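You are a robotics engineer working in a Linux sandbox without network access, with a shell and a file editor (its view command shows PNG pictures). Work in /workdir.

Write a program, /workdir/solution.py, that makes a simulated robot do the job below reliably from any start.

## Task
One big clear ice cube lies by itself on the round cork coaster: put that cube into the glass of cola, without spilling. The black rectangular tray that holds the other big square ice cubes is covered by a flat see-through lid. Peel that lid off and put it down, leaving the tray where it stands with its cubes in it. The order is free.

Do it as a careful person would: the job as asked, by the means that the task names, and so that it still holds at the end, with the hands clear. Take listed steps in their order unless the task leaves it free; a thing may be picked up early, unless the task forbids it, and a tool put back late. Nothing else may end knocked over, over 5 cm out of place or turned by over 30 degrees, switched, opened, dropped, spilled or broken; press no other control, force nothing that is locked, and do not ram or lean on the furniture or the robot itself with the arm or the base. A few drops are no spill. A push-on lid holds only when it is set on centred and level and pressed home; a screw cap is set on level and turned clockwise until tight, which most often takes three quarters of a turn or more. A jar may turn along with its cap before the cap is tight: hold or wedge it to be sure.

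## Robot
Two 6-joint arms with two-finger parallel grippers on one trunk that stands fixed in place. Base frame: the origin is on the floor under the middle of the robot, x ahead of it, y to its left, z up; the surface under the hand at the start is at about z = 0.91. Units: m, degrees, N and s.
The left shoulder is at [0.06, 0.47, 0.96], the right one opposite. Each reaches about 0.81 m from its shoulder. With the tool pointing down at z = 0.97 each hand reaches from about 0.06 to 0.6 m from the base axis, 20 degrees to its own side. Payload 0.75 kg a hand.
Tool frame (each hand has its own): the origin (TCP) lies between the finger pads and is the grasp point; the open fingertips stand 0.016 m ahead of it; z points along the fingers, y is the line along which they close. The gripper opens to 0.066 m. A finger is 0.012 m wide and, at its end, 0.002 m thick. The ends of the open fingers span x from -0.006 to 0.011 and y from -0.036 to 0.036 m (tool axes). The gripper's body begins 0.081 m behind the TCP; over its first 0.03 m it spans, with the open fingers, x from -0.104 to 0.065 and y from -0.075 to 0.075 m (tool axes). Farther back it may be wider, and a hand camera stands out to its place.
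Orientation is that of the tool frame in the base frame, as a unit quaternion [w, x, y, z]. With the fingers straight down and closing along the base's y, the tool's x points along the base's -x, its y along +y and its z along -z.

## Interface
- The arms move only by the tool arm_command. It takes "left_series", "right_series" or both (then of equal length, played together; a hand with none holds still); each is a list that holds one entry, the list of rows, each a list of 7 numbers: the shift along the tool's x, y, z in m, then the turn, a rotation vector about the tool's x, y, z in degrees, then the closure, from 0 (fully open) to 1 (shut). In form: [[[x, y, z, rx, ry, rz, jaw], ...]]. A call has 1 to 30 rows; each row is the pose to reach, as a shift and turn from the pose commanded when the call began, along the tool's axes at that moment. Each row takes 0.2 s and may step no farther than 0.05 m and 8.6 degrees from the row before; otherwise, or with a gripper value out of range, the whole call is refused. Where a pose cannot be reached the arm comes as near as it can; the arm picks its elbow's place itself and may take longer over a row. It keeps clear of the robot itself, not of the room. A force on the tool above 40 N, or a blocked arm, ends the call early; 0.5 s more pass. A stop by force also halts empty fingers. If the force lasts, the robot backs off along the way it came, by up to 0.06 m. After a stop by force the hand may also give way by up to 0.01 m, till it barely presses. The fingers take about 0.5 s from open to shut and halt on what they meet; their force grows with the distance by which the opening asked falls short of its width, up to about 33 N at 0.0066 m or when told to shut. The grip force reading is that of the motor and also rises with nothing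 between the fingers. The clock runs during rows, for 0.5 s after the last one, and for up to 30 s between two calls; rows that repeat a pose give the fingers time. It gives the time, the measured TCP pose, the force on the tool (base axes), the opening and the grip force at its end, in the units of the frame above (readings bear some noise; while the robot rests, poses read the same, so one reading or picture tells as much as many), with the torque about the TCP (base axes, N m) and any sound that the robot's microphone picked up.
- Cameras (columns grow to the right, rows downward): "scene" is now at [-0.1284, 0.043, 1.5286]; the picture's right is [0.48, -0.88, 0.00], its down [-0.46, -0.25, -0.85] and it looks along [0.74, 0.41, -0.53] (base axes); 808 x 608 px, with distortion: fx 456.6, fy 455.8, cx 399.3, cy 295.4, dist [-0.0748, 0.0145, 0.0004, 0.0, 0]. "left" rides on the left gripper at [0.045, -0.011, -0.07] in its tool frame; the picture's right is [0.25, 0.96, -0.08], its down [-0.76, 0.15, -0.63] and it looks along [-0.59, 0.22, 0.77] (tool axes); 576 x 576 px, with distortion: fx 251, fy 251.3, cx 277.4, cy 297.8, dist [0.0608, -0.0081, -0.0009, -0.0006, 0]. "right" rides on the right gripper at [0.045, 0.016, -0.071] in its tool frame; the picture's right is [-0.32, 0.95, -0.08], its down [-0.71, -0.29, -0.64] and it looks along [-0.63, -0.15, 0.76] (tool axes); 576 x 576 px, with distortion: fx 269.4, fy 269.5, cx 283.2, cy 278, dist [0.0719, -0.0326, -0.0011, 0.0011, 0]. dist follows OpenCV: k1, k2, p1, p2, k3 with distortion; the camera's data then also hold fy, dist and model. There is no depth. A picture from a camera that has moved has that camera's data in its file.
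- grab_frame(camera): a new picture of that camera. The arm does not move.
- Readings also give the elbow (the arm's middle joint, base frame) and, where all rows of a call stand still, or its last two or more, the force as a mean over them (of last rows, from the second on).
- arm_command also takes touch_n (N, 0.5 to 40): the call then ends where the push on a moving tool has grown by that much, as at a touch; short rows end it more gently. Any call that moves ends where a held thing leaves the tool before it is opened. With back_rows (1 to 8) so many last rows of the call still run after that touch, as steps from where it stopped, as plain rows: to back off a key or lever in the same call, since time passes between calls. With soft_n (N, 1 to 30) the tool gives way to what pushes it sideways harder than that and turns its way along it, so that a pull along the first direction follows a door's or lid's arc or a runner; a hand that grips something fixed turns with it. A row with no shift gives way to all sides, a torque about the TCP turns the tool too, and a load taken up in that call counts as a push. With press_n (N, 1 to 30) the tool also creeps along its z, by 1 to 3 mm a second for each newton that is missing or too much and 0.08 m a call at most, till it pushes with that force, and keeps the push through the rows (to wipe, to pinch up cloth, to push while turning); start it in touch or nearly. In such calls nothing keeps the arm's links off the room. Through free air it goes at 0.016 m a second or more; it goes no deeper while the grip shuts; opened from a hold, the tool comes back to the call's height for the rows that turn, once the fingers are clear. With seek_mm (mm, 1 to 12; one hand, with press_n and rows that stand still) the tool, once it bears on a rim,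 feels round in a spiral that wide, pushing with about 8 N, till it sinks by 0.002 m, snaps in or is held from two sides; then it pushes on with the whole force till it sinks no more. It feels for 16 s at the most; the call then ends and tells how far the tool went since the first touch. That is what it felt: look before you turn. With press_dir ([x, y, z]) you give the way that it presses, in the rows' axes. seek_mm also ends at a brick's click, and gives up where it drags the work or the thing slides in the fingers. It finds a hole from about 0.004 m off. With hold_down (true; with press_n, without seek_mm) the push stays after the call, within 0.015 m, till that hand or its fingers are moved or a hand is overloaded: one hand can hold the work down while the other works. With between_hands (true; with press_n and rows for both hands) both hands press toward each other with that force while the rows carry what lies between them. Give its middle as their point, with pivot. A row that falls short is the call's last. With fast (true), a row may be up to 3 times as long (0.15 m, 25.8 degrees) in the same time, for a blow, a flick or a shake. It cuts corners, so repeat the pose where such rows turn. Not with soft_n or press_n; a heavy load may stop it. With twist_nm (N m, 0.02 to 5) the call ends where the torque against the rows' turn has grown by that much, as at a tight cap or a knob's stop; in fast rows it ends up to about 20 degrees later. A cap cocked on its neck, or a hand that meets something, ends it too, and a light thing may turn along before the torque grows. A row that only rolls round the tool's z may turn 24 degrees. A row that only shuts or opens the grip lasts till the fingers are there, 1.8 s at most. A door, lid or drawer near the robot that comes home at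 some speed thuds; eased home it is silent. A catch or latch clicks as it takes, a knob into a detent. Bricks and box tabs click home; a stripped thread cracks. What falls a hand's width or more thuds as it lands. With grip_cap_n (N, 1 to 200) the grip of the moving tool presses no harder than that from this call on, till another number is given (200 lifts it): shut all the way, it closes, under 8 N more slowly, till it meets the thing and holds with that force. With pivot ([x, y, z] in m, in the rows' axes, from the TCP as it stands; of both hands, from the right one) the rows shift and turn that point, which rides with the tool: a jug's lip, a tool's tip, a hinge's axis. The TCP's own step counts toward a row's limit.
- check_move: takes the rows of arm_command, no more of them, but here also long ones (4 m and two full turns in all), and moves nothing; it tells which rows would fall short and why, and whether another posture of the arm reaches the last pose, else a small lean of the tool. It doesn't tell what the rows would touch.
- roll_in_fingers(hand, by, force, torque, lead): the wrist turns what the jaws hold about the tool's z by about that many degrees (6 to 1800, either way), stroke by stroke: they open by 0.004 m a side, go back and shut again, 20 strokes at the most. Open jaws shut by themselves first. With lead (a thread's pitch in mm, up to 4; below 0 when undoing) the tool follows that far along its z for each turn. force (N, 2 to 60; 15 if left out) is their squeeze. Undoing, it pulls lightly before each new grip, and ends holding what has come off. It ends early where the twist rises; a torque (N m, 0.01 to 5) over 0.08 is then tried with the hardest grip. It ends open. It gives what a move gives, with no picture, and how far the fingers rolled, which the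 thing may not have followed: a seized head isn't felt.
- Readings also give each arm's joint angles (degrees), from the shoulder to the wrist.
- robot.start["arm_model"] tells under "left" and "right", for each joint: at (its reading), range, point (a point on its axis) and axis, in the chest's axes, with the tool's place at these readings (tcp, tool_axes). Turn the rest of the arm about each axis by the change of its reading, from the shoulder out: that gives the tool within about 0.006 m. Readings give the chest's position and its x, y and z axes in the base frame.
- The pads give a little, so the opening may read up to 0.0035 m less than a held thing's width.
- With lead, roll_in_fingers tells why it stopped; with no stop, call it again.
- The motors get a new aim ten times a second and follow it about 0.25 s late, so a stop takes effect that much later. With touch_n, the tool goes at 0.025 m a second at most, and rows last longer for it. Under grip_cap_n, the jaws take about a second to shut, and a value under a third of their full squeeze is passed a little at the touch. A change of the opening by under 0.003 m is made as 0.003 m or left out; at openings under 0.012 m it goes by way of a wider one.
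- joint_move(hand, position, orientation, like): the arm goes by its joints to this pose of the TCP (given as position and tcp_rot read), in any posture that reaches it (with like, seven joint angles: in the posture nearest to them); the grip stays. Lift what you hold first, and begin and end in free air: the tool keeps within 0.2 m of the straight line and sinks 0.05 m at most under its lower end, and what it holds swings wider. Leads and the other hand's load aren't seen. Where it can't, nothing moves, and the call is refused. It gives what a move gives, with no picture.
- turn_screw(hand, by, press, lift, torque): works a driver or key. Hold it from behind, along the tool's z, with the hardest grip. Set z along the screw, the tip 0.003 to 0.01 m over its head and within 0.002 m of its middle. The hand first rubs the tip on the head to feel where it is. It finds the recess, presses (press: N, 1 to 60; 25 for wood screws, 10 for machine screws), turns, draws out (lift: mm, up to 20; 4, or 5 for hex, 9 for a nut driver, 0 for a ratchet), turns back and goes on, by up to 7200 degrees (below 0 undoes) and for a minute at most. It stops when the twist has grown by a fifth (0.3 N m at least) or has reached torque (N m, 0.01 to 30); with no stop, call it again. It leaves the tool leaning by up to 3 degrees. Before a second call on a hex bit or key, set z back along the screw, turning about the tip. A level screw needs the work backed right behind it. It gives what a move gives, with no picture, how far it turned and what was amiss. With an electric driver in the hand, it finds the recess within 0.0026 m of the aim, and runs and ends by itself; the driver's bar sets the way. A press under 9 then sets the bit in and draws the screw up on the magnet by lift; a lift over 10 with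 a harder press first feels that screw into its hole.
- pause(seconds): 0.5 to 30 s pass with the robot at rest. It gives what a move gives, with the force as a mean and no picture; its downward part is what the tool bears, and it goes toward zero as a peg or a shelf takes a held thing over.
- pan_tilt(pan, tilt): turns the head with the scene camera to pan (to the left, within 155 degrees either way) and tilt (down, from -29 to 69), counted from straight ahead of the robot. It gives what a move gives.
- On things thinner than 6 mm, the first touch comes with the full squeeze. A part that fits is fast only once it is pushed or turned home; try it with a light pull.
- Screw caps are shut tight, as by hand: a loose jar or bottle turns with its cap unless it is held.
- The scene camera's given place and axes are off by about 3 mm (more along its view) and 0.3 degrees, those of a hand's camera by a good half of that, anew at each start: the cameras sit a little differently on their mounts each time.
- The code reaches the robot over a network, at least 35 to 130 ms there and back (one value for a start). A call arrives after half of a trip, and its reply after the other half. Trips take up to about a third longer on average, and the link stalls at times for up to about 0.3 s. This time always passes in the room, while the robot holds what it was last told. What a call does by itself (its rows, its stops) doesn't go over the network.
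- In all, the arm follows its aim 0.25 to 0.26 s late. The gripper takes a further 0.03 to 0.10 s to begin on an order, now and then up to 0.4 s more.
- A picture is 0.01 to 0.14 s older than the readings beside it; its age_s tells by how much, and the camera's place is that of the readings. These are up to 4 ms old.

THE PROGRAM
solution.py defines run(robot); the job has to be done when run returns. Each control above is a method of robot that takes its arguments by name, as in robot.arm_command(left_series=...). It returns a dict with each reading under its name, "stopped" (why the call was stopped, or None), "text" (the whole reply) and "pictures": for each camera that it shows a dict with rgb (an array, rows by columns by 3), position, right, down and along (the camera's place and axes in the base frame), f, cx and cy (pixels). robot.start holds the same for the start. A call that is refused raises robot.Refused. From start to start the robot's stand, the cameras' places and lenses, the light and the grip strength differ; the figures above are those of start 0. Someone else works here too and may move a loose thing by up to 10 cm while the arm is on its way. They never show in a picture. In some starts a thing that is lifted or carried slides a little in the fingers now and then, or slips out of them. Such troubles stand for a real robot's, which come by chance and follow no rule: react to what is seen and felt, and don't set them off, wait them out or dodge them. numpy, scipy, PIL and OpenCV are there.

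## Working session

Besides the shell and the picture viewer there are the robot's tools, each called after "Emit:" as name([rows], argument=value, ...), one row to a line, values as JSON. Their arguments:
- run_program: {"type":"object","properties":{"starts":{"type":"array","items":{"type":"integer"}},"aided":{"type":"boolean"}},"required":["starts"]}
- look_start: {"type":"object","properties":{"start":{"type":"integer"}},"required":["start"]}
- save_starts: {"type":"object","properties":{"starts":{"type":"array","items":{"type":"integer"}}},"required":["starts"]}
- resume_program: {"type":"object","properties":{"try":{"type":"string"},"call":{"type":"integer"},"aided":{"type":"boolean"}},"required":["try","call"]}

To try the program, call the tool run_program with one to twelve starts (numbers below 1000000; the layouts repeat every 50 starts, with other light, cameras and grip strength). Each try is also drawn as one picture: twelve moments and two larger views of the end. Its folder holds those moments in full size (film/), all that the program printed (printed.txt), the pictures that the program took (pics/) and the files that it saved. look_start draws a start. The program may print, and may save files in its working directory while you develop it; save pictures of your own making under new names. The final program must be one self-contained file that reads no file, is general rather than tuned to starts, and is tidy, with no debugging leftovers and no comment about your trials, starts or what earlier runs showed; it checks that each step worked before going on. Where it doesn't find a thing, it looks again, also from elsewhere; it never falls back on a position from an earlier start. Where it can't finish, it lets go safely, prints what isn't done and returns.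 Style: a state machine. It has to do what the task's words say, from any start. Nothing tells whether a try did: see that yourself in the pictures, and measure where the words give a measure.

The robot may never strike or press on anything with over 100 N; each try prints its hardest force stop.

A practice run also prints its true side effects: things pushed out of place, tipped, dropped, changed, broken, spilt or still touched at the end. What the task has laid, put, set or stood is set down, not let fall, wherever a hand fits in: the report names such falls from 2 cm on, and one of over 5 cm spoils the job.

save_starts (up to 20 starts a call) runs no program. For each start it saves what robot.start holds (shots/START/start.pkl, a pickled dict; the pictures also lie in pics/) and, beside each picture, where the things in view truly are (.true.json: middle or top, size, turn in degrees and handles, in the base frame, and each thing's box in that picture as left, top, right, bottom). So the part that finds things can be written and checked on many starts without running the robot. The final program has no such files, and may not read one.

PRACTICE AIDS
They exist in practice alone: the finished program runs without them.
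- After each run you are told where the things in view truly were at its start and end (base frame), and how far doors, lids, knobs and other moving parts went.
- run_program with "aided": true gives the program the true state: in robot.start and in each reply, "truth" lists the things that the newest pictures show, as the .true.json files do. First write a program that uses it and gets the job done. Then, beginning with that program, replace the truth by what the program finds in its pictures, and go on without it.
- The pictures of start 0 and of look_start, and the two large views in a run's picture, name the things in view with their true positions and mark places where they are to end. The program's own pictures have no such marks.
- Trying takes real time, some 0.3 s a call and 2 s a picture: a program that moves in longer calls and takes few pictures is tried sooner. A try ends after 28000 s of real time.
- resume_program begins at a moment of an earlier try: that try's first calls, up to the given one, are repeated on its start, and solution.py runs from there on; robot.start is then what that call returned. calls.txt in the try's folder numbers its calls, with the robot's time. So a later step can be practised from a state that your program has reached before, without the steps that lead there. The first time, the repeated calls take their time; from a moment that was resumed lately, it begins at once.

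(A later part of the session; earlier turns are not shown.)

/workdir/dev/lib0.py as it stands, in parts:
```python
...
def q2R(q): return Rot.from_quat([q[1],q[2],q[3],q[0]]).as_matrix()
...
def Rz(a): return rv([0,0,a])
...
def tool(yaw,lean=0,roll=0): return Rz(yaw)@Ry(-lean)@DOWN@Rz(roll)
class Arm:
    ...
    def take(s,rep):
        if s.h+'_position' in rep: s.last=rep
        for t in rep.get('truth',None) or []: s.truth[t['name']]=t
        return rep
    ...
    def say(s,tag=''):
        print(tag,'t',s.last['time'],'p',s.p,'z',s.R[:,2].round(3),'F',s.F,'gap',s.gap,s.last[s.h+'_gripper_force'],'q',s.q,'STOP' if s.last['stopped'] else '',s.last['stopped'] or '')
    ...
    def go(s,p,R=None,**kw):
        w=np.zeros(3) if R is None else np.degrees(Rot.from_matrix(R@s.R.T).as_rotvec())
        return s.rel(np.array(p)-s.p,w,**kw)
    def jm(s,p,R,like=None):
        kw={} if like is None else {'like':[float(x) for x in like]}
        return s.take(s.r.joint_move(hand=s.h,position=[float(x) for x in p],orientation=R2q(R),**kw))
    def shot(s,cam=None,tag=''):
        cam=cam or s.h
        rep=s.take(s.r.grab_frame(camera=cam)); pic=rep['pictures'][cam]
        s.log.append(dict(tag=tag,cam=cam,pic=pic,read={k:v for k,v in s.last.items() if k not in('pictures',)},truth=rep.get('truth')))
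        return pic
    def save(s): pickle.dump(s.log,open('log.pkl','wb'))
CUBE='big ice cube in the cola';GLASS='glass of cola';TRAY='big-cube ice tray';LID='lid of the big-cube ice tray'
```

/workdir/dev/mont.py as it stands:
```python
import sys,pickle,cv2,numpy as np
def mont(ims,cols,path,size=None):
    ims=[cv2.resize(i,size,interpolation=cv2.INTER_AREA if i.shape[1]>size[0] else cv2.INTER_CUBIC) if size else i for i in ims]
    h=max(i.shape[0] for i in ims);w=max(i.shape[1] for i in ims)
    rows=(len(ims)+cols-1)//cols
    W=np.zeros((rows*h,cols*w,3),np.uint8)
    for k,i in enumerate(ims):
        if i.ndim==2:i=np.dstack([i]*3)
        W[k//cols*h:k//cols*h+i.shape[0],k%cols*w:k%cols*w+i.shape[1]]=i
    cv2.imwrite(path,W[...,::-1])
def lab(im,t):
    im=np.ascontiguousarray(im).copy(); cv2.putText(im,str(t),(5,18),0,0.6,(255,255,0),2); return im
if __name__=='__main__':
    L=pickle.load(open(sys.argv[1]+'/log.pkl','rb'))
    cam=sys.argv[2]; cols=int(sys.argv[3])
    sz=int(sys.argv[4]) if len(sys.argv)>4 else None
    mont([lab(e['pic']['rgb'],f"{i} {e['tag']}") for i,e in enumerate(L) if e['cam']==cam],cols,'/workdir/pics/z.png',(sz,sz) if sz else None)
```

View /workdir/pics/z.png

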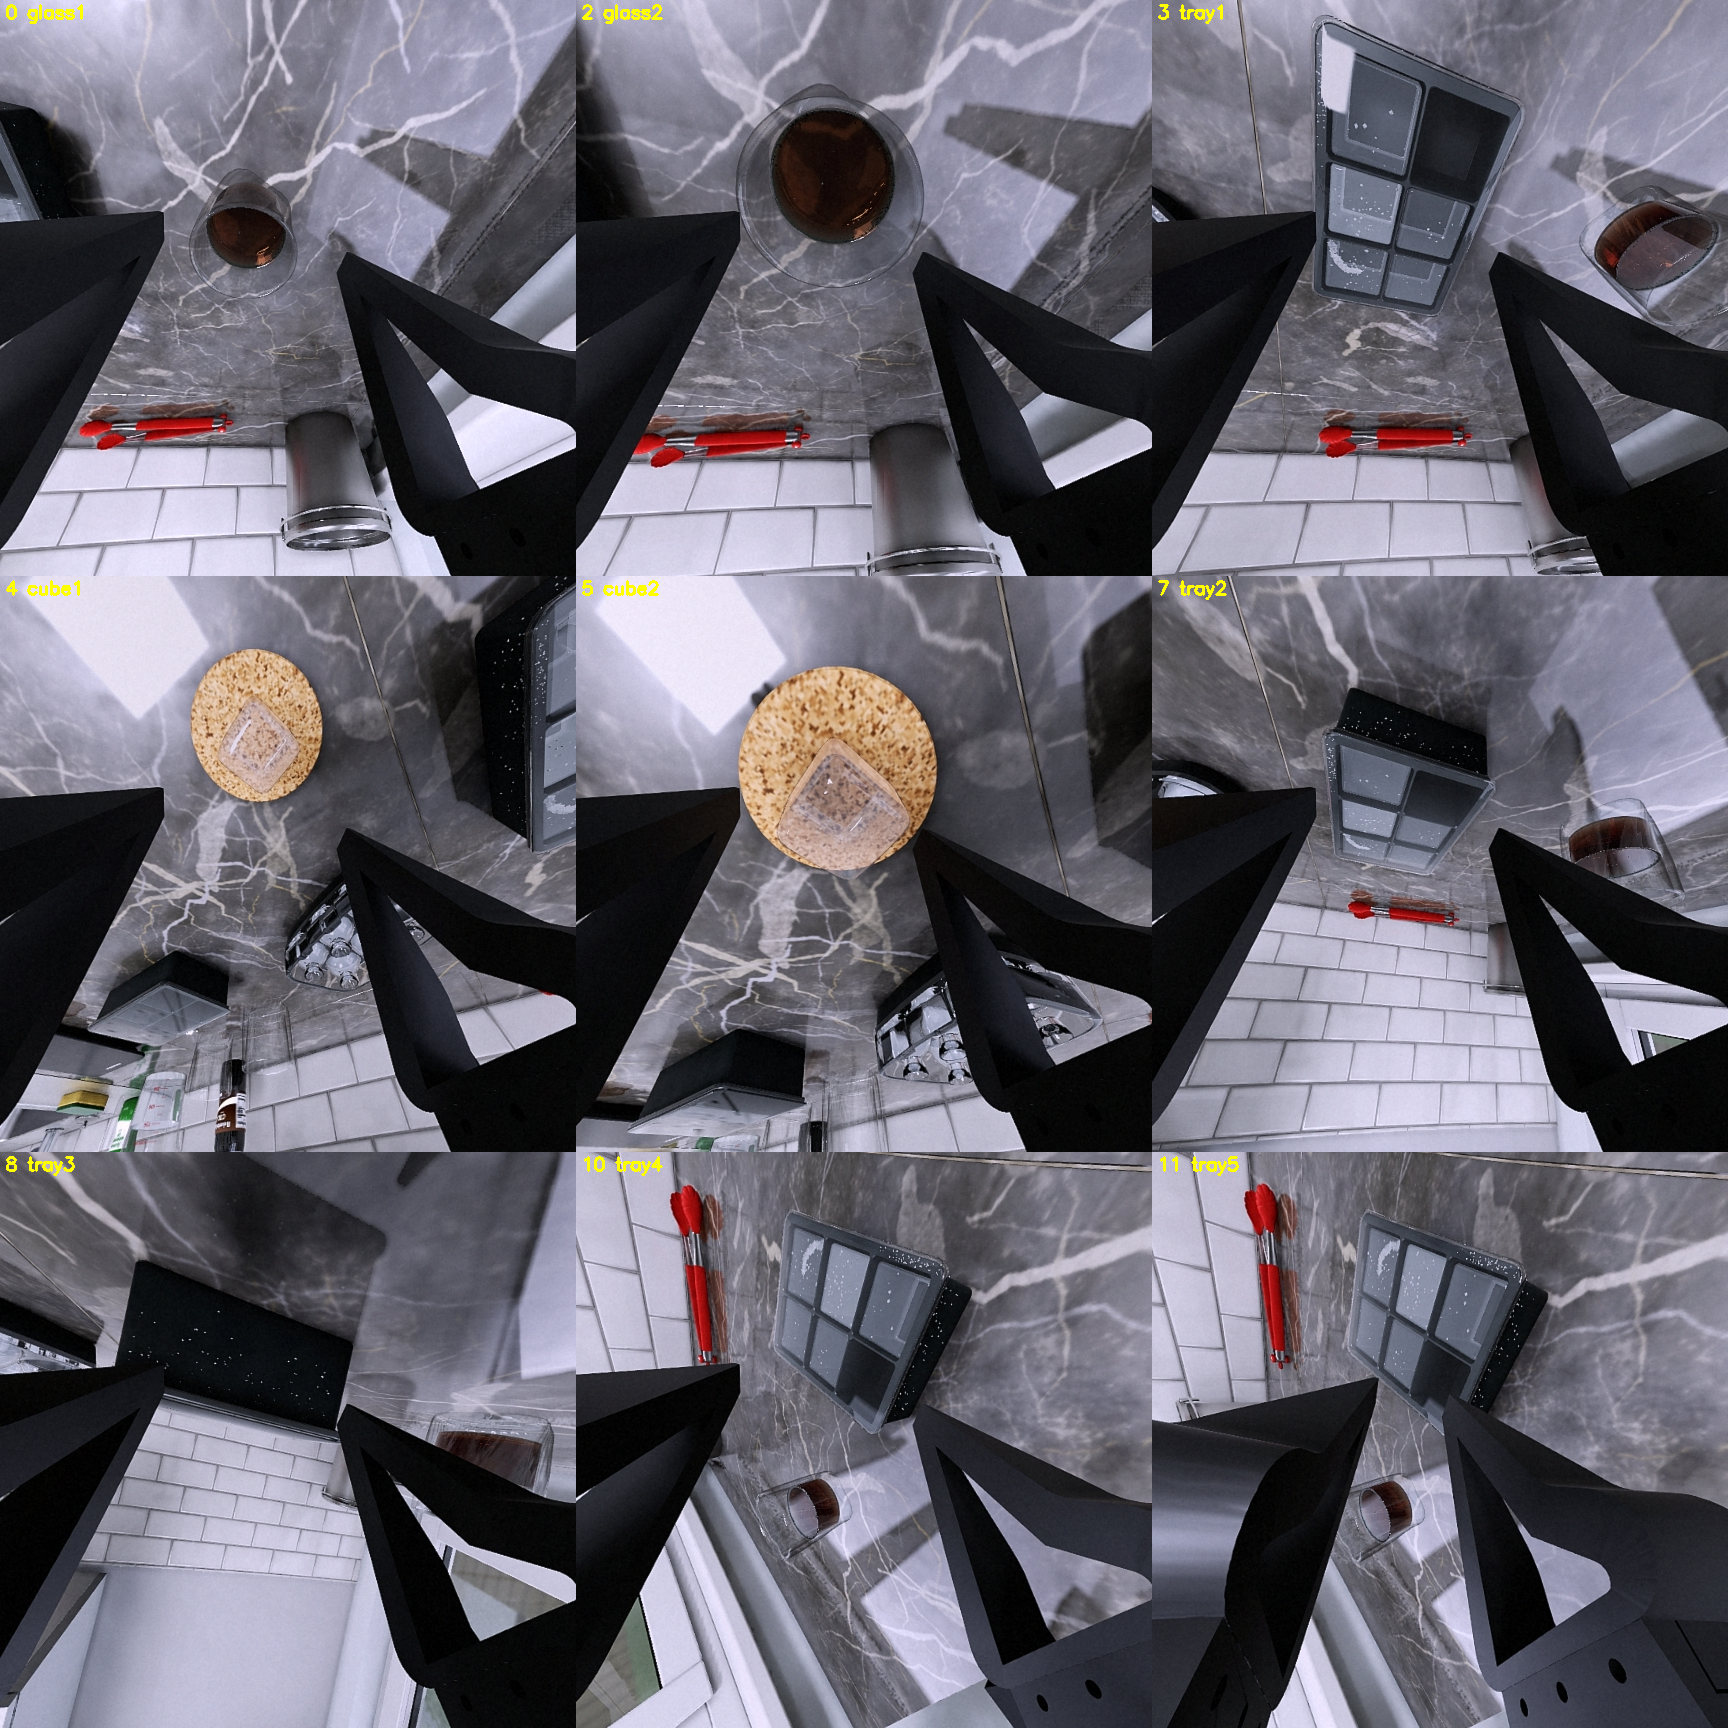

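```bash
cd /workdir; cat > dev/cam0.py <<'E'
class Cam:
    def __init__(s,pic):
        s.rgb=pic['rgb']; s.p=np.array(pic['position'],float)
        R=np.array([pic['right'],pic['down'],pic['along']],float).T
        u,_,vt=np.linalg.svd(R); s.R=u@vt
        s.K=np.array([[pic['f'],0,pic['cx']],[0,pic.get('fy',pic['f']),pic['cy']],[0,0,1.]]); s.d=np.array(pic.get('dist',np.zeros(5)),float)
    def px(s,P):
        c=(np.asarray(P,float).reshape(-1,3)-s.p)@s.R
        return cv2.projectPoints(c,np.zeros(3),np.zeros(3),s.K,s.d)[0].reshape(-1,2)
    def rays(s,uv):
        n=cv2.undistortPoints(np.asarray(uv,float).reshape(-1,1,2),s.K,s.d).reshape(-1,2)
        return np.c_[n,np.ones(len(n))]@s.R.T
    def on(s,uv,z):
        r=s.rays(uv); return s.p+r*((z-s.p[2])/r[:,2])[:,None]
def boxedges(c,size,R):
    h=np.array(size)/2; E=[]
    for ax in range(3):
        for a in(-1,1):
            for b in(-1,1):
                p=np.zeros((12,3)); p[:,ax]=np.linspace(-1,1,12); p[:,(ax+1)%3]=a; p[:,(ax+2)%3]=b
                E.append(np.array(c)+(p*h)@R.T)
    return E
def ring(c,r,n=60):
    t=np.linspace(0,2*np.pi,n); return np.array(c)+r*np.c_[np.cos(t),np.sin(t),0*t]
def draw(im,cam,curves,col,k=1,o=(0,0)):
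    for P in curves:
        if (((P-cam.p)@cam.R[:,2])/np.linalg.norm(P-cam.p,axis=1)).min()<0.4: continue
        cv2.polylines(im,[np.round(((cam.px(P)-o+.5)*k-.5)*16).astype(np.int32)],False,col,1,cv2.LINE_AA,4)
E
cat > dev/t1.py <<'E'
exec(open('/workdir/dev/lib0.py').read());exec(open('/workdir/dev/cam0.py').read())
from mont import *
L=pickle.load(open('/workdir/runs/003_start0/log.pkl','rb'))
T={t['name']:t for e in L for t in e['truth']}
ims=[]
for i,(x,y) in [(2,(130,60)),(3,(130,10)),(5,(130,70)),(8,(90,80)),(10,(170,40)),(9,(320,250))]:
    e=L[i];c=Cam(e['pic']);k=2
    im=cv2.resize((255*(c.rgb[y:y+270,x:x+270]/255)**0.7).astype(np.uint8),None,fx=k,fy=k,interpolation=cv2.INTER_CUBIC)
    for n in(CUBE,TRAY): draw(im,c,boxedges(T[n]['centre'],T[n]['size'],Rz(T[n]['yaw'])),(0,255,0),k,(x,y))
    g=T[GLASS]; draw(im,c,[ring([*g['centre'][:2],g['foot_top_z'][1]],.0435)],(0,255,0),k,(x,y))
    R=q2R(e['read']['left_tcp_rot']);p=np.array(e['read']['left_position'])
    for sg in(-1,1): draw(im,c,boxedges(p+R@[.0025,sg*.035,.016],[.017,.002,0],R),(255,0,0),k,(x,y))
    ims.append(im)
mont(ims,3,'/workdir/pics/z.png')
E
cd dev; python3 t1.py
```

```text
(no output)
```

View /workdir/pics/z.png

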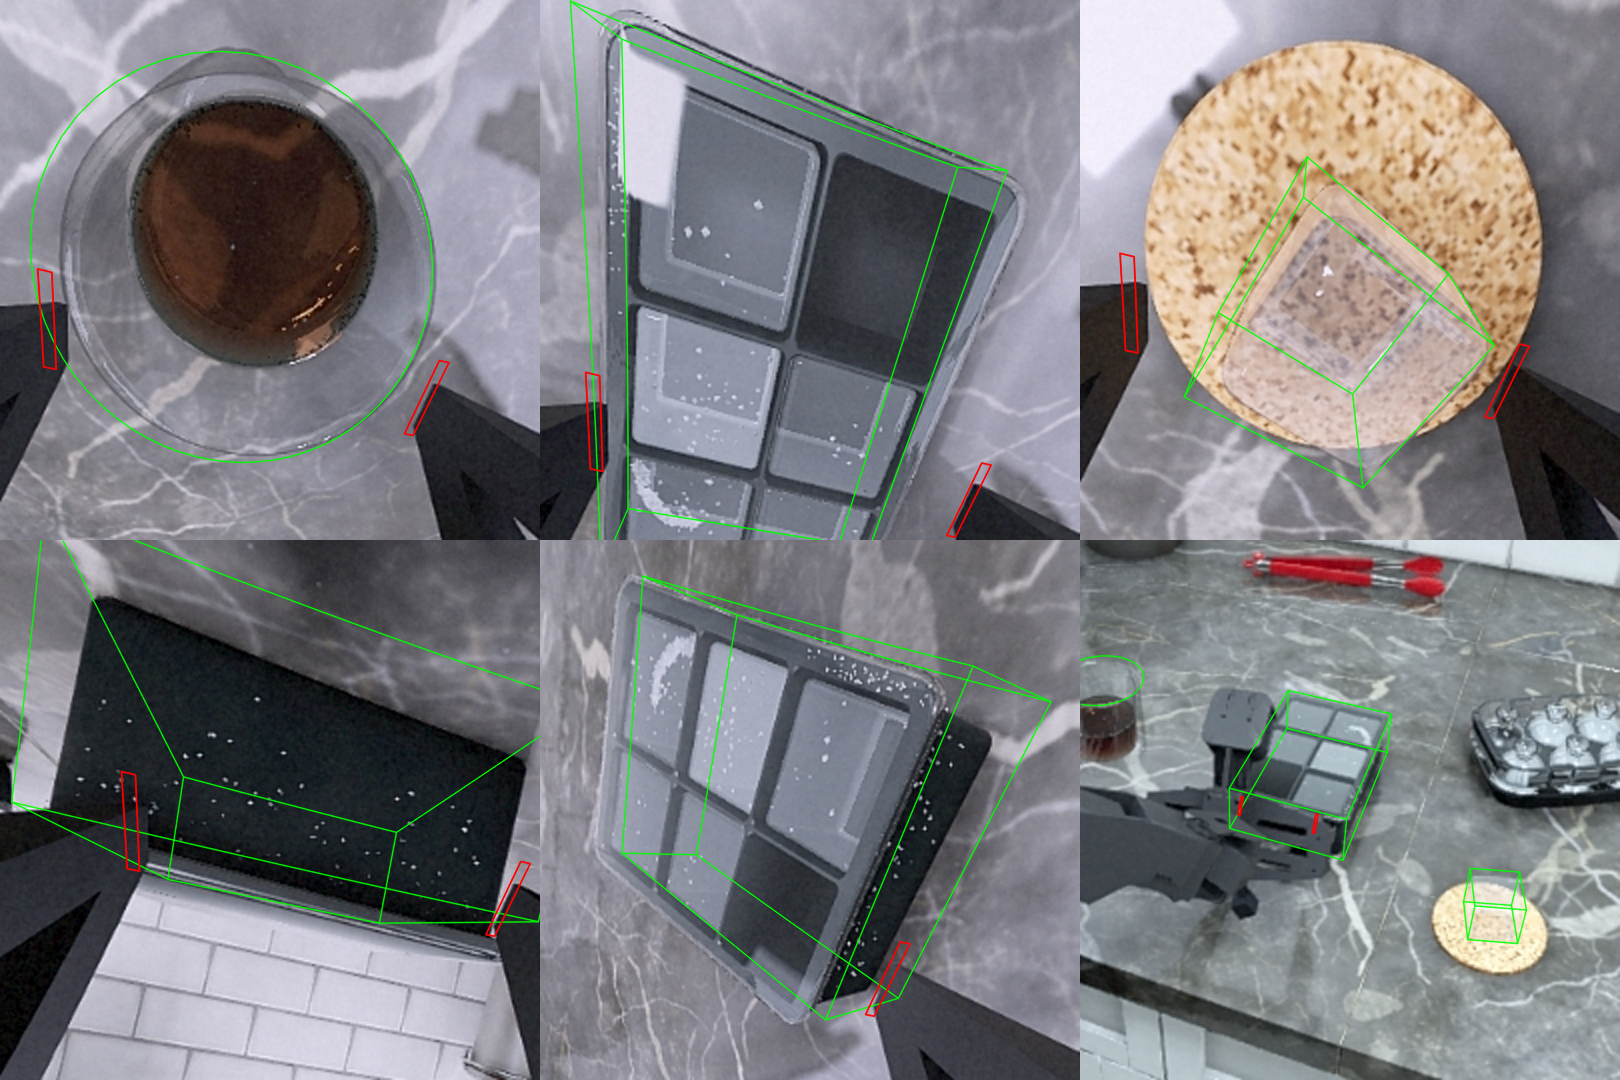

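```bash
cd /workdir; cat > dev/e2.py <<'E'
def run(robot):
    a=Arm(robot); T=a.truth
    cube,glass,tray=[np.array(T[k]['centre']) for k in (CUBE,GLASS,TRAY)]
    ty=T[TRAY]['yaw']
    top=tray+[0,0,.0255]
    def P(x,y,z): return top+Rz(ty)@[x,y,z]
    try:
        a.go(P(0.0,0,0.13),tool(ty,5)); a.say(); a.shot(tag='top')
        a.go(P(-0.05,0,0.04),tool(ty,0)); a.say(); a.shot(tag='top2')
        a.go(P(-0.13,0,0.1),tool(ty,30,90)); a.say();a.shot(tag='s1')
        a.go(P(-0.15,0,0.08),tool(ty,60,90)); a.say();a.shot(tag='s2')
        a.go(P(-0.13,0,0.04),tool(ty,60,90),jaw=0.6); a.say();a.shot(tag='s3')
        a.go(P(-0.115,0,0.02),tool(ty,60,90),jaw=0.6); a.say();a.shot(tag='s4'); a.shot('scene')
        a.go(P(-0.115,0,0.02),tool(ty,45,90),jaw=0.6); a.say();a.shot(tag='s5'); a.shot('scene')
        a.go(P(-0.115,0,0.02),tool(ty,45,90),jaw=1); a.say();a.shot(tag='s6')
        a.go(P(-0.15,0,0.15),tool(ty,45,90),jaw=0.4)
        a.go([0.2,0.2,1.25],tool(-60,70,0)); a.say()
        a.go([0.13,0.1,1.35],tool(-75,90,-55)); a.say(); a.shot('scene')
        a.go([0.13,0.1,1.35],tool(-75,90,35)); a.say(); a.shot('scene')
    finally: a.save()
E
cat dev/lib0.py dev/e2.py > solution.py
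```

```text
(no output)
```

Emit:
run_program(starts=[0,5], aided=true)

```text
start 0: the program ran to its end; ended at 21 s after 24 calls; force stops 0; side effects: none; picture: runs/004_start0/film.png
truly, at the start (base frame, m): big ice cube in the cola middle [0.426, 0.105, 0.937], turned -68.0 degrees; glass of cola middle [0.463, 0.526, 0.956], turned -66.0 degrees; big-cube ice tray middle [0.514, 0.311, 0.936], turned 7.0 degrees; lid of the big-cube ice tray middle [0.514, 0.311, 0.961], turned 7.0 degrees; coaster middle [0.426, 0.105, 0.913], turned -68.0 degrees; kitchen scale tare button middle [0.66, -0.563, 0.929], slid to -0.0 (shut 0.0, open 0.002)
truly, at the end (base frame, m): big ice cube in the cola middle [0.426, 0.105, 0.937], turned -68.0 degrees; glass of cola middle [0.463, 0.526, 0.956], turned -66.0 degrees; big-cube ice tray middle [0.514, 0.311, 0.936], turned 7.0 degrees; kitchen scale tare button middle [0.66, -0.563, 0.929], slid to -0.0 (shut 0.0, open 0.002)
truly, parts that move: kitchen scale tare button slides from 0 (shut) to 2 (open) mm: -0 at the start, -0 to -0 on the way, -0 at the end; top drawer unit drawer slides from 0 (shut) to 475 (open) mm: 0 at the start, 0 to 0 on the way, 0 at the end; left unit drawer slides from 0 (shut) to 475 (open) mm: 0 at the start, 0 to 0 on the way, 0 at the end; second drawer unit drawer slides from 0 (shut) to 475 (open) mm: 0 at the start, 0 to 0 on the way, 0 at the end
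 t 1.9 p [0.5108 0.3106 1.0926] z [ 0.076  0.005 -0.997] F [-19.    6.2 -12.4] gap 0.066 0.2 q [ 20.3  23.8   0.   50.5  -1.9 101.8  26.6]  
 t 3.1 p [0.4702 0.3067 0.9884] z [-0.019  0.013 -1.   ] F [17.3 -5.4  2. ] gap 0.066 0.1 q [21.8 17.9  0.  79.6 -0.2 83.8 28.7]  
 t 6.1 p [0.3829 0.2941 1.0647] z [ 0.504  0.068 -0.861] F [ 9.7 -7.9  4.5] gap 0.066 0.1 q [ 40.5 -12.4   0.  108.  -24.8  65.2 -34.9]  
 t 7.5 p [0.3648 0.2916 1.0444] z [ 0.861  0.098 -0.499] F [ 7.7 -7.3  0.3] gap 0.066 0.0 q [ 56.1 -18.2   0.  131.7 -68.8  55.5   9.7]  
 t 8.5 p [0.3833 0.297  1.0097] z [ 0.87   0.098 -0.484] F [-1.9 -1.5  4.6] gap 0.026 0.1 q [ 52.2 -13.1   0.  135.3 -77.4  50.1  19.9]  
 t 9.3 p [0.3996 0.2973 0.9804] z [ 0.859  0.108 -0.5  ] F [-3.   0.6  4.3] gap 0.026 0.1 q [ 49.2  -7.4   0.  135.4 -82.3  46.8  25.2]  
 t 10.4 p [0.3993 0.2986 0.9684] z [ 0.693  0.102 -0.713] F [-0.2 -3.2 -6.7] gap 0.026 0.2 q [ 43.7  -7.3   0.  128.3 -54.8  42.7  -3.8]  
 t 11.2 p [0.4001 0.2957 0.981 ] z [ 0.697  0.08  -0.712] F [ 2.3 -0.5 -8.7] gap 0.0 26.0 q [ 43.5  -8.8   0.  127.2 -52.5  42.8  -4.9]  
 t 15.5 p [0.1961 0.2009 1.2555] z [ 0.472 -0.816 -0.333] F [-0.5 -6.8  9.1] gap 0.04 0.1 q [ 68.5 -44.2   0.  113.5 -12.4  41.1  11.6]  
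 t 17.8 p [0.1282 0.1043 1.35  ] z [ 0.262 -0.965  0.   ] F [ 0.7  7.1 -8.6] gap 0.04 0.0 q [ 84.6 -31.9   0.  101.6 -26.4  22.3  79.1]  
 t 20.8 p [0.1291 0.0997 1.3504] z [ 0.254 -0.967  0.004] F [ 0.6  6.3 -6.5] gap 0.04 0.1 q [ 84.2 -31.1   0.  101.3 -25.2  21.4 -10.8]

start 5: the program ran to its end; ended at 23 s after 24 calls; force stops 0; side effects: none; picture: runs/004_start5/film.png
truly, at the start (base frame, m): big ice cube in the cola middle [0.394, -0.071, 0.929], turned -92.0 degrees; glass of cola middle [0.429, 0.327, 0.949], turned -77.0 degrees; big-cube ice tray middle [0.497, 0.13, 0.928], turned 2.0 degrees; lid of the big-cube ice tray middle [0.497, 0.13, 0.953], turned 2.0 degrees; lid of the spare ice tray middle [0.604, -0.387, 0.953], turned -84.0 degrees; spare ice tray middle [0.604, -0.387, 0.928], turned -84.0 degrees; coaster middle [0.394, -0.071, 0.906], turned -92.0 degrees
truly, at the end (base frame, m): big ice cube in the cola middle [0.394, -0.071, 0.929], turned -92.0 degrees; glass of cola middle [0.429, 0.327, 0.949], turned -77.0 degrees; big-cube ice tray middle [0.497, 0.13, 0.928], turned 2.0 degrees; lid of the spare ice tray middle [0.604, -0.387, 0.953], turned -84.0 degrees; spare ice tray middle [0.604, -0.387, 0.928], turned -84.0 degrees
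truly, parts that move: top drawer unit drawer slides from 0 (shut) to 475 (open) mm: 0 at the start, 0 to 0 on the way, 0 at the end; left unit drawer slides from 0 (shut) to 475 (open) mm: 0 at the start, 0 to 0 on the way, 0 at the end; second drawer unit drawer slides from 0 (shut) to 475 (open) mm: 0 at the start, 0 to 0 on the way, 0 at the end
 t 2.1 p [0.4563 0.1464 1.1016] z [ 0.068 -0.003 -0.998] F [-6.7  4.7 -2.1] gap 0.0659 0.1 q [ 40.1  43.2   0.   14.   -2.7 119.8  40.3]  
 t 3.7 p [0.4512 0.1296 0.9752] z [-0.016  0.024 -1.   ] F [ 15.7 -12.9   1.6] gap 0.0659 0.1 q [41.2 36.   0.  52.6 -0.3 93.  43.3]  
 t 6.8 p [0.366  0.125  1.0573] z [ 0.499  0.025 -0.866] F [  9.5 -15.8   5.2] gap 0.0659 0.1 q [ 59.5   9.2   0.   83.9 -27.5  73.9 -23.3]  
 t 8.2 p [0.3465 0.1243 1.037 ] z [ 0.869  0.018 -0.494] F [  4.2 -10.8   0.3] gap 0.0659 0.2 q [ 72.1   6.    0.  106.8 -66.7  65.1  13.8]  
 t 9.3 p [0.3646 0.126  1.0048] z [ 0.874  0.024 -0.484] F [-0.7 -2.8  4.8] gap 0.0259 0.0 q [ 69.6   9.7   0.  109.  -70.7  61.3  20. ]  
 t 10.2 p [0.3816 0.1276 0.9728] z [ 0.862  0.033 -0.506] F [-2.6  3.1  4.2] gap 0.0259 0.1 q [ 66.9  13.6   0.  109.4 -72.4  57.8  21.9]  
 t 11.4 p [0.3829 0.1281 0.9586] z [ 0.703  0.043 -0.71 ] F [-3.4  1.7 -5.8] gap 0.0259 0.1 q [ 62.5  13.6   0.  103.6 -52.2  54.7   2.1]  
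 t 12.9 p [0.3833 0.1253 0.9697] z [ 0.7    0.026 -0.714] F [ 1.1 -0.2 -8.7] gap 0.0 25.4 q [ 62.3  12.6   0.  102.6 -50.7  54.8   1. ]  
 t 17.2 p [0.1954 0.2057 1.2593] z [ 0.478 -0.819 -0.317] F [ 0.3 -6.2  8.9] gap 0.04 0.0 q [ 68.3 -45.2   0.  113.9 -12.5  40.7  12.3]  
 t 19.3 p [0.1298 0.1046 1.3487] z [ 0.261 -0.965 -0.002] F [ 0.4  7.9 -8.9] gap 0.04 0.0 q [ 84.2 -32.    0.  101.9 -25.6  22.1  78.5]  
 t 22.4 p [0.1282 0.0987 1.3524] z [ 0.254 -0.967  0.008] F [ 1.   6.5 -6.6] gap 0.04 0.0 q [ 84.5 -30.9   0.  100.9 -25.8  21.6 -10.5]
```

```bash
cd /workdir/dev; cat > t2.py <<'E'
exec(open('/workdir/dev/lib0.py').read());exec(open('/workdir/dev/cam0.py').read())
from mont import *
ims=[]
for run,i,(x,y),w in [(0,0,(80,0),360),(0,1,(60,0),360),(0,5,(80,0),360),(5,7,(80,0),360),(5,10,(300,0),500),(5,11,(300,0),500)]:
    L=pickle.load(open(f'/workdir/runs/004_start{run}/log.pkl','rb'))
    e=L[i];c=Cam(e['pic'])
    im=cv2.resize((255*(c.rgb[y:y+w,x:x+w]/255)**0.7).astype(np.uint8),(520,520),interpolation=cv2.INTER_CUBIC)
    ims.append(im)
mont(ims,3,'/workdir/pics/z.png')
E
python3 t2.py
```

```text
(no output)
```

View /workdir/pics/z.png

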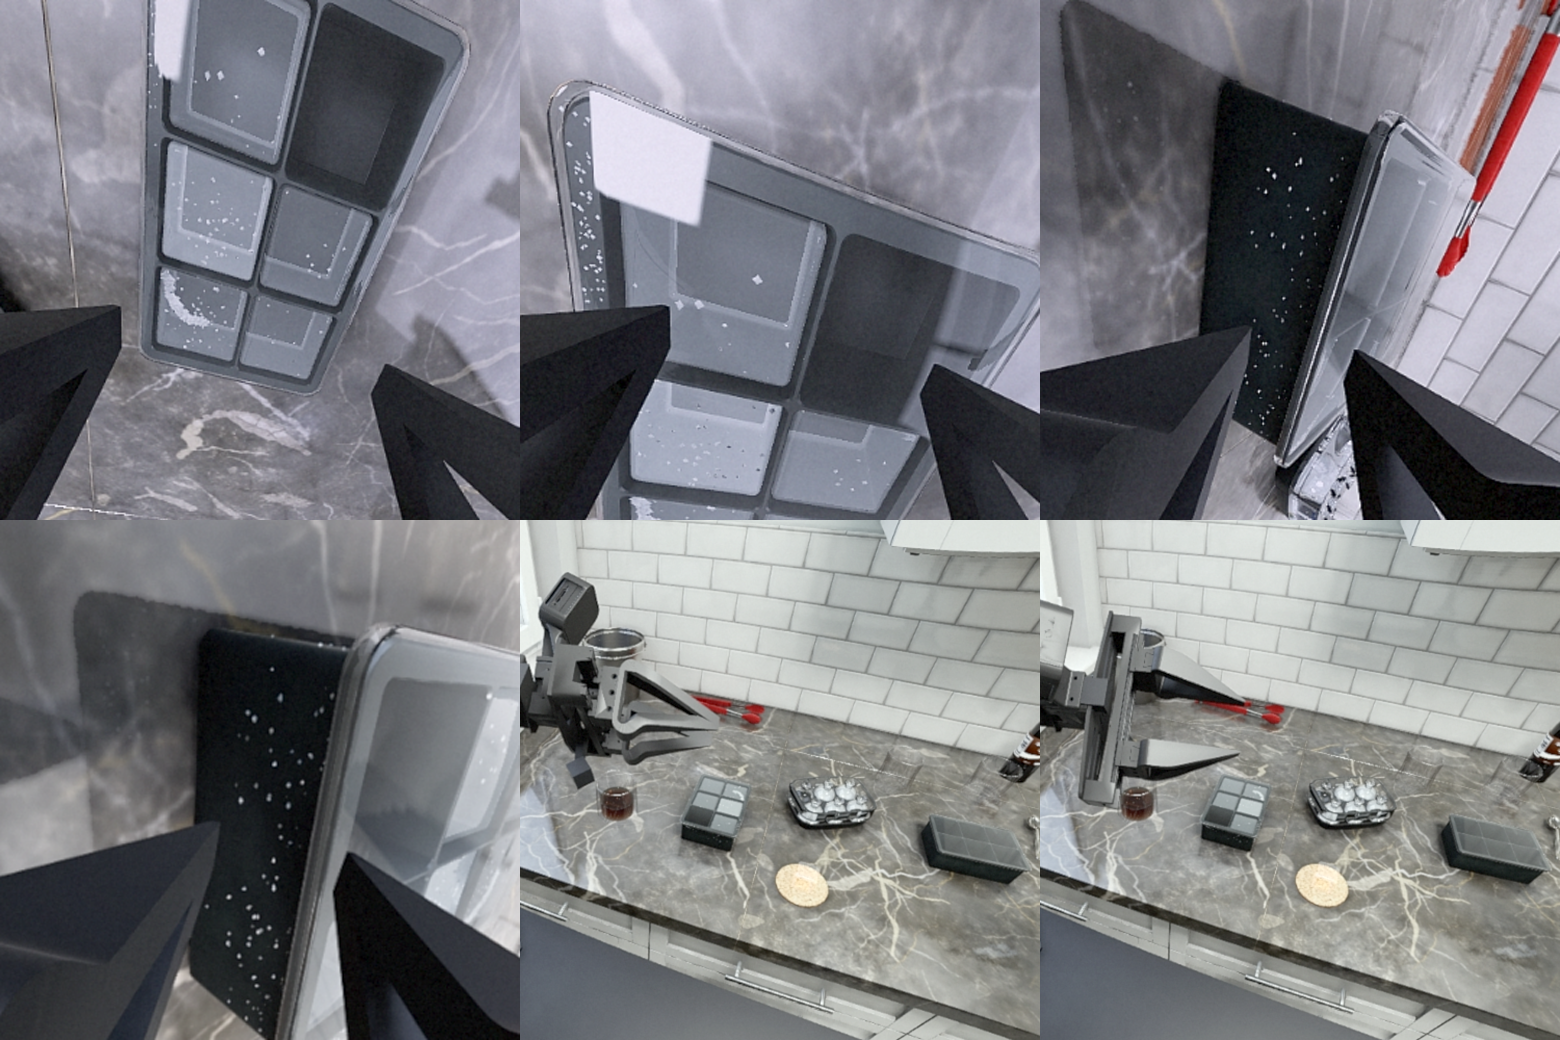

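```bash
cd /workdir; cat > dev/kin0.py <<'E'
def rod(v):
    return cv2.Rodrigues(np.asarray(v,float).reshape(3,1))[0]
def unrod(R):
    return Rot.from_matrix(R).as_rotvec()
class Kin:
    def __init__(s,start,hand='left'):
        m=start['arm_model'][hand]; C=np.array(start['chest position']); 
        s.use=[0,1,3,4,5,6]
        s.at=np.radians(m['at'])[s.use]; s.rng=np.radians(m['range'])[s.use]
        s.pt=np.array(m['point'])[s.use]+C; ax=np.array(m['axis'])[s.use]; s.ax=ax/np.linalg.norm(ax,axis=1)[:,None]
        s.tcp=np.array(m['tcp'])+C; u,_,vt=np.linalg.svd(np.array(m['tool_axes']).T); s.R0=u@vt
    def fk(s,q):
        R=np.eye(3);t=np.zeros(3);A=[];P=[]
        for a,p,d in zip(s.ax,s.pt,q-s.at):
            A.append(R@a);P.append(R@p+t)
            r=rod(a*d); t=t+R@(p-r@p); R=R@r
        tcp=R@s.tcp+t; A=np.array(A);P=np.array(P)
        return tcp,R@s.R0,np.r_[np.cross(A,tcp-P).T,A.T]
    def ik(s,p,R,q):
        q=np.array(q,float)
        for _ in range(60):
            p0,R0,J=s.fk(q); e=np.r_[p-p0,unrod(R@R0.T)]
            if np.abs(e).max()<1e-5: return q
            dq=np.linalg.solve(J.T@J+1e-5*np.eye(6),J.T@e); q+=dq*min(1,0.4/np.abs(dq).max())
        return None
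E
cat > dev/e3.py <<'E'
def run(robot):
    a=Arm(robot); T=a.truth; k=Kin(robot.start)
    tray=np.array(T[TRAY]['centre']); ty=T[TRAY]['yaw']; top=tray+[0,0,.0255]
    def P(x,y,z): return top+Rz(ty)@[x,y,z]
    rng=np.random.default_rng(0); D=[]
    for p0,R0 in [(P(-0.15,0,0.08),tool(ty,55,90)),(np.array([.45,.4,1.1]),tool(0,0))]:
        q0=k.ik(p0,R0,np.radians([50,0,110,-50,50,0]) if R0[2,2]>-.9 else np.radians([0,0,80,0,90,0]))
        like=np.insert(np.degrees(q0),2,0)
        a.jm(p0,R0,like); a.say('jm'); pc,Rc=p0,R0; qc=q0
        D.append((qc,a.last,'jm'))
        for i in range(45):
            amp=[2.5,1.0,0.5][i%3]
            qn=(q0 if i%3==0 else qc)+np.radians(rng.uniform(-amp,amp,6))
            p,R,_=k.fk(qn); d=Rc.T@(p-pc); w=np.degrees(unrod(Rc.T@R))
            n=[3,2,1][i%3] if i<30 else 6
            rows=[[float(x) for x in (*(d*j/n),*(w*j/n),0)] for j in range(1,n+1)]
            a.take(robot.arm_command(left_series=[rows])); pc,Rc,qc=p,R,qn
            D.append((qc,a.last,'mv'))
            if i%5==0:
                a.take(robot.pause(seconds=1.5)); D.append((qc,a.last,'pause'))
    pickle.dump(D,open('id.pkl','wb'))
E
cat dev/lib0.py dev/kin0.py dev/e3.py > solution.py
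```

```text
(no output)
```

Emit:
run_program(starts=[0,5], aided=true)

```text
start 0: the program ran to its end; ended at 150 s after 110 calls; force stops 0; side effects: none; picture: runs/005_start0/film.png
truly, at the start (base frame, m): big ice cube in the cola middle [0.426, 0.105, 0.937], turned -68.0 degrees; glass of cola middle [0.463, 0.526, 0.956], turned -66.0 degrees; big-cube ice tray middle [0.514, 0.311, 0.936], turned 7.0 degrees; lid of the big-cube ice tray middle [0.514, 0.311, 0.961], turned 7.0 degrees; coaster middle [0.426, 0.105, 0.913], turned -68.0 degrees; kitchen scale tare button middle [0.66, -0.563, 0.929], slid to -0.0 (shut 0.0, open 0.002)
truly, at the end (base frame, m): big ice cube in the cola middle [0.426, 0.105, 0.937], turned -68.0 degrees; glass of cola middle [0.463, 0.526, 0.956], turned -66.0 degrees; big-cube ice tray middle [0.514, 0.311, 0.936], turned 7.0 degrees; lid of the big-cube ice tray middle [0.514, 0.311, 0.961], turned 7.0 degrees; coaster middle [0.426, 0.105, 0.913], turned -68.0 degrees; left unit drawer middle [0.445, 0.627, 0.78], slid to 0.0 (shut 0.0, open 0.475); domed top of the ice ball mould middle [0.661, 0.099, 0.951], turned -56.0 degrees; sliver of ice middle [0.705, 0.123, 0.949], turned -60.0 degrees; ice ball mould middle [0.661, 0.099, 0.923], turned -56.0 degrees; kitchen scale tare button middle [0.66, -0.563, 0.929], slid to -0.0 (shut 0.0, open 0.002); top drawer unit drawer middle [0.506, 0.098, 0.78], slid to 0.0 (shut 0.0, open 0.475)
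truly, parts that move: kitchen scale tare button slides from 0 (shut) to 2 (open) mm: -0 at the start, -0 to -0 on the way, -0 at the end; top drawer unit drawer slides from 0 (shut) to 475 (open) mm: 0 at the start, 0 to 0 on the way, 0 at the end; left unit drawer slides from 0 (shut) to 475 (open) mm: 0 at the start, 0 to 0 on the way, 0 at the end; second drawer unit drawer slides from 0 (shut) to 475 (open) mm: 0 at the start, 0 to 0 on the way, 0 at the end
jm t 1.9 p [0.366  0.2931 1.0329] z [ 0.799  0.119 -0.589] F [  6.9 -10.5   0.4] gap 0.066 0.2 q [ 54.  -16.7   0.  129.  -60.8  55.4   2.9]  
jm t 77.4 p [0.4492 0.3995 1.0951] z [-0.008  0.01  -1.   ] F [-14.9   2.5  -9.5] gap 0.066 0.0 q [10.5  8.   0.  73.2 -0.5 99.4  9.8]

start 5: the program ran to its end; ended at 155 s after 110 calls; force stops 0; side effects: none; picture: runs/005_start5/film.png
truly, at the start (base frame, m): big ice cube in the cola middle [0.394, -0.071, 0.929], turned -92.0 degrees; glass of cola middle [0.429, 0.327, 0.949], turned -77.0 degrees; big-cube ice tray middle [0.497, 0.13, 0.928], turned 2.0 degrees; lid of the big-cube ice tray middle [0.497, 0.13, 0.953], turned 2.0 degrees; lid of the spare ice tray middle [0.604, -0.387, 0.953], turned -84.0 degrees; spare ice tray middle [0.604, -0.387, 0.928], turned -84.0 degrees; coaster middle [0.394, -0.071, 0.906], turned -92.0 degrees
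truly, at the end (base frame, m): big ice cube in the cola middle [0.394, -0.071, 0.929], turned -92.0 degrees; glass of cola middle [0.429, 0.327, 0.949], turned -77.0 degrees; big-cube ice tray middle [0.497, 0.13, 0.928], turned 2.0 degrees; lid of the big-cube ice tray middle [0.497, 0.13, 0.953], turned 2.0 degrees; left unit drawer middle [0.453, 0.451, 0.772], slid to 0.0 (shut 0.0, open 0.475); lid of the spare ice tray middle [0.604, -0.387, 0.953], turned -84.0 degrees; spare ice tray middle [0.604, -0.387, 0.928], turned -84.0 degrees
truly, parts that move: top drawer unit drawer slides from 0 (shut) to 475 (open) mm: 0 at the start, 0 to 0 on the way, 0 at the end; left unit drawer slides from 0 (shut) to 475 (open) mm: 0 at the start, 0 to 0 on the way, 0 at the end; second drawer unit drawer slides from 0 (shut) to 475 (open) mm: 0 at the start, 0 to 0 on the way, 0 at the end; ice bucket handle turns from 93 (shut) to -93 (open) degrees: 93 at the start, 93 to 93 on the way, 93 at the end
jm t 1.9 p [0.3471 0.1257 1.0314] z [ 0.811  0.038 -0.584] F [ 0.9 -2.   5.7] gap 0.0659 0.1 q [ 70.4   6.3   0.  104.  -59.   65.1   7.7]  
jm t 79.3 p [0.449  0.3999 1.0945] z [-0.014  0.008 -1.   ] F [-16.4   2.4  -9.9] gap 0.0659 0.1 q [10.4  8.2  0.  73.  -0.3 99.6  9.9]
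```

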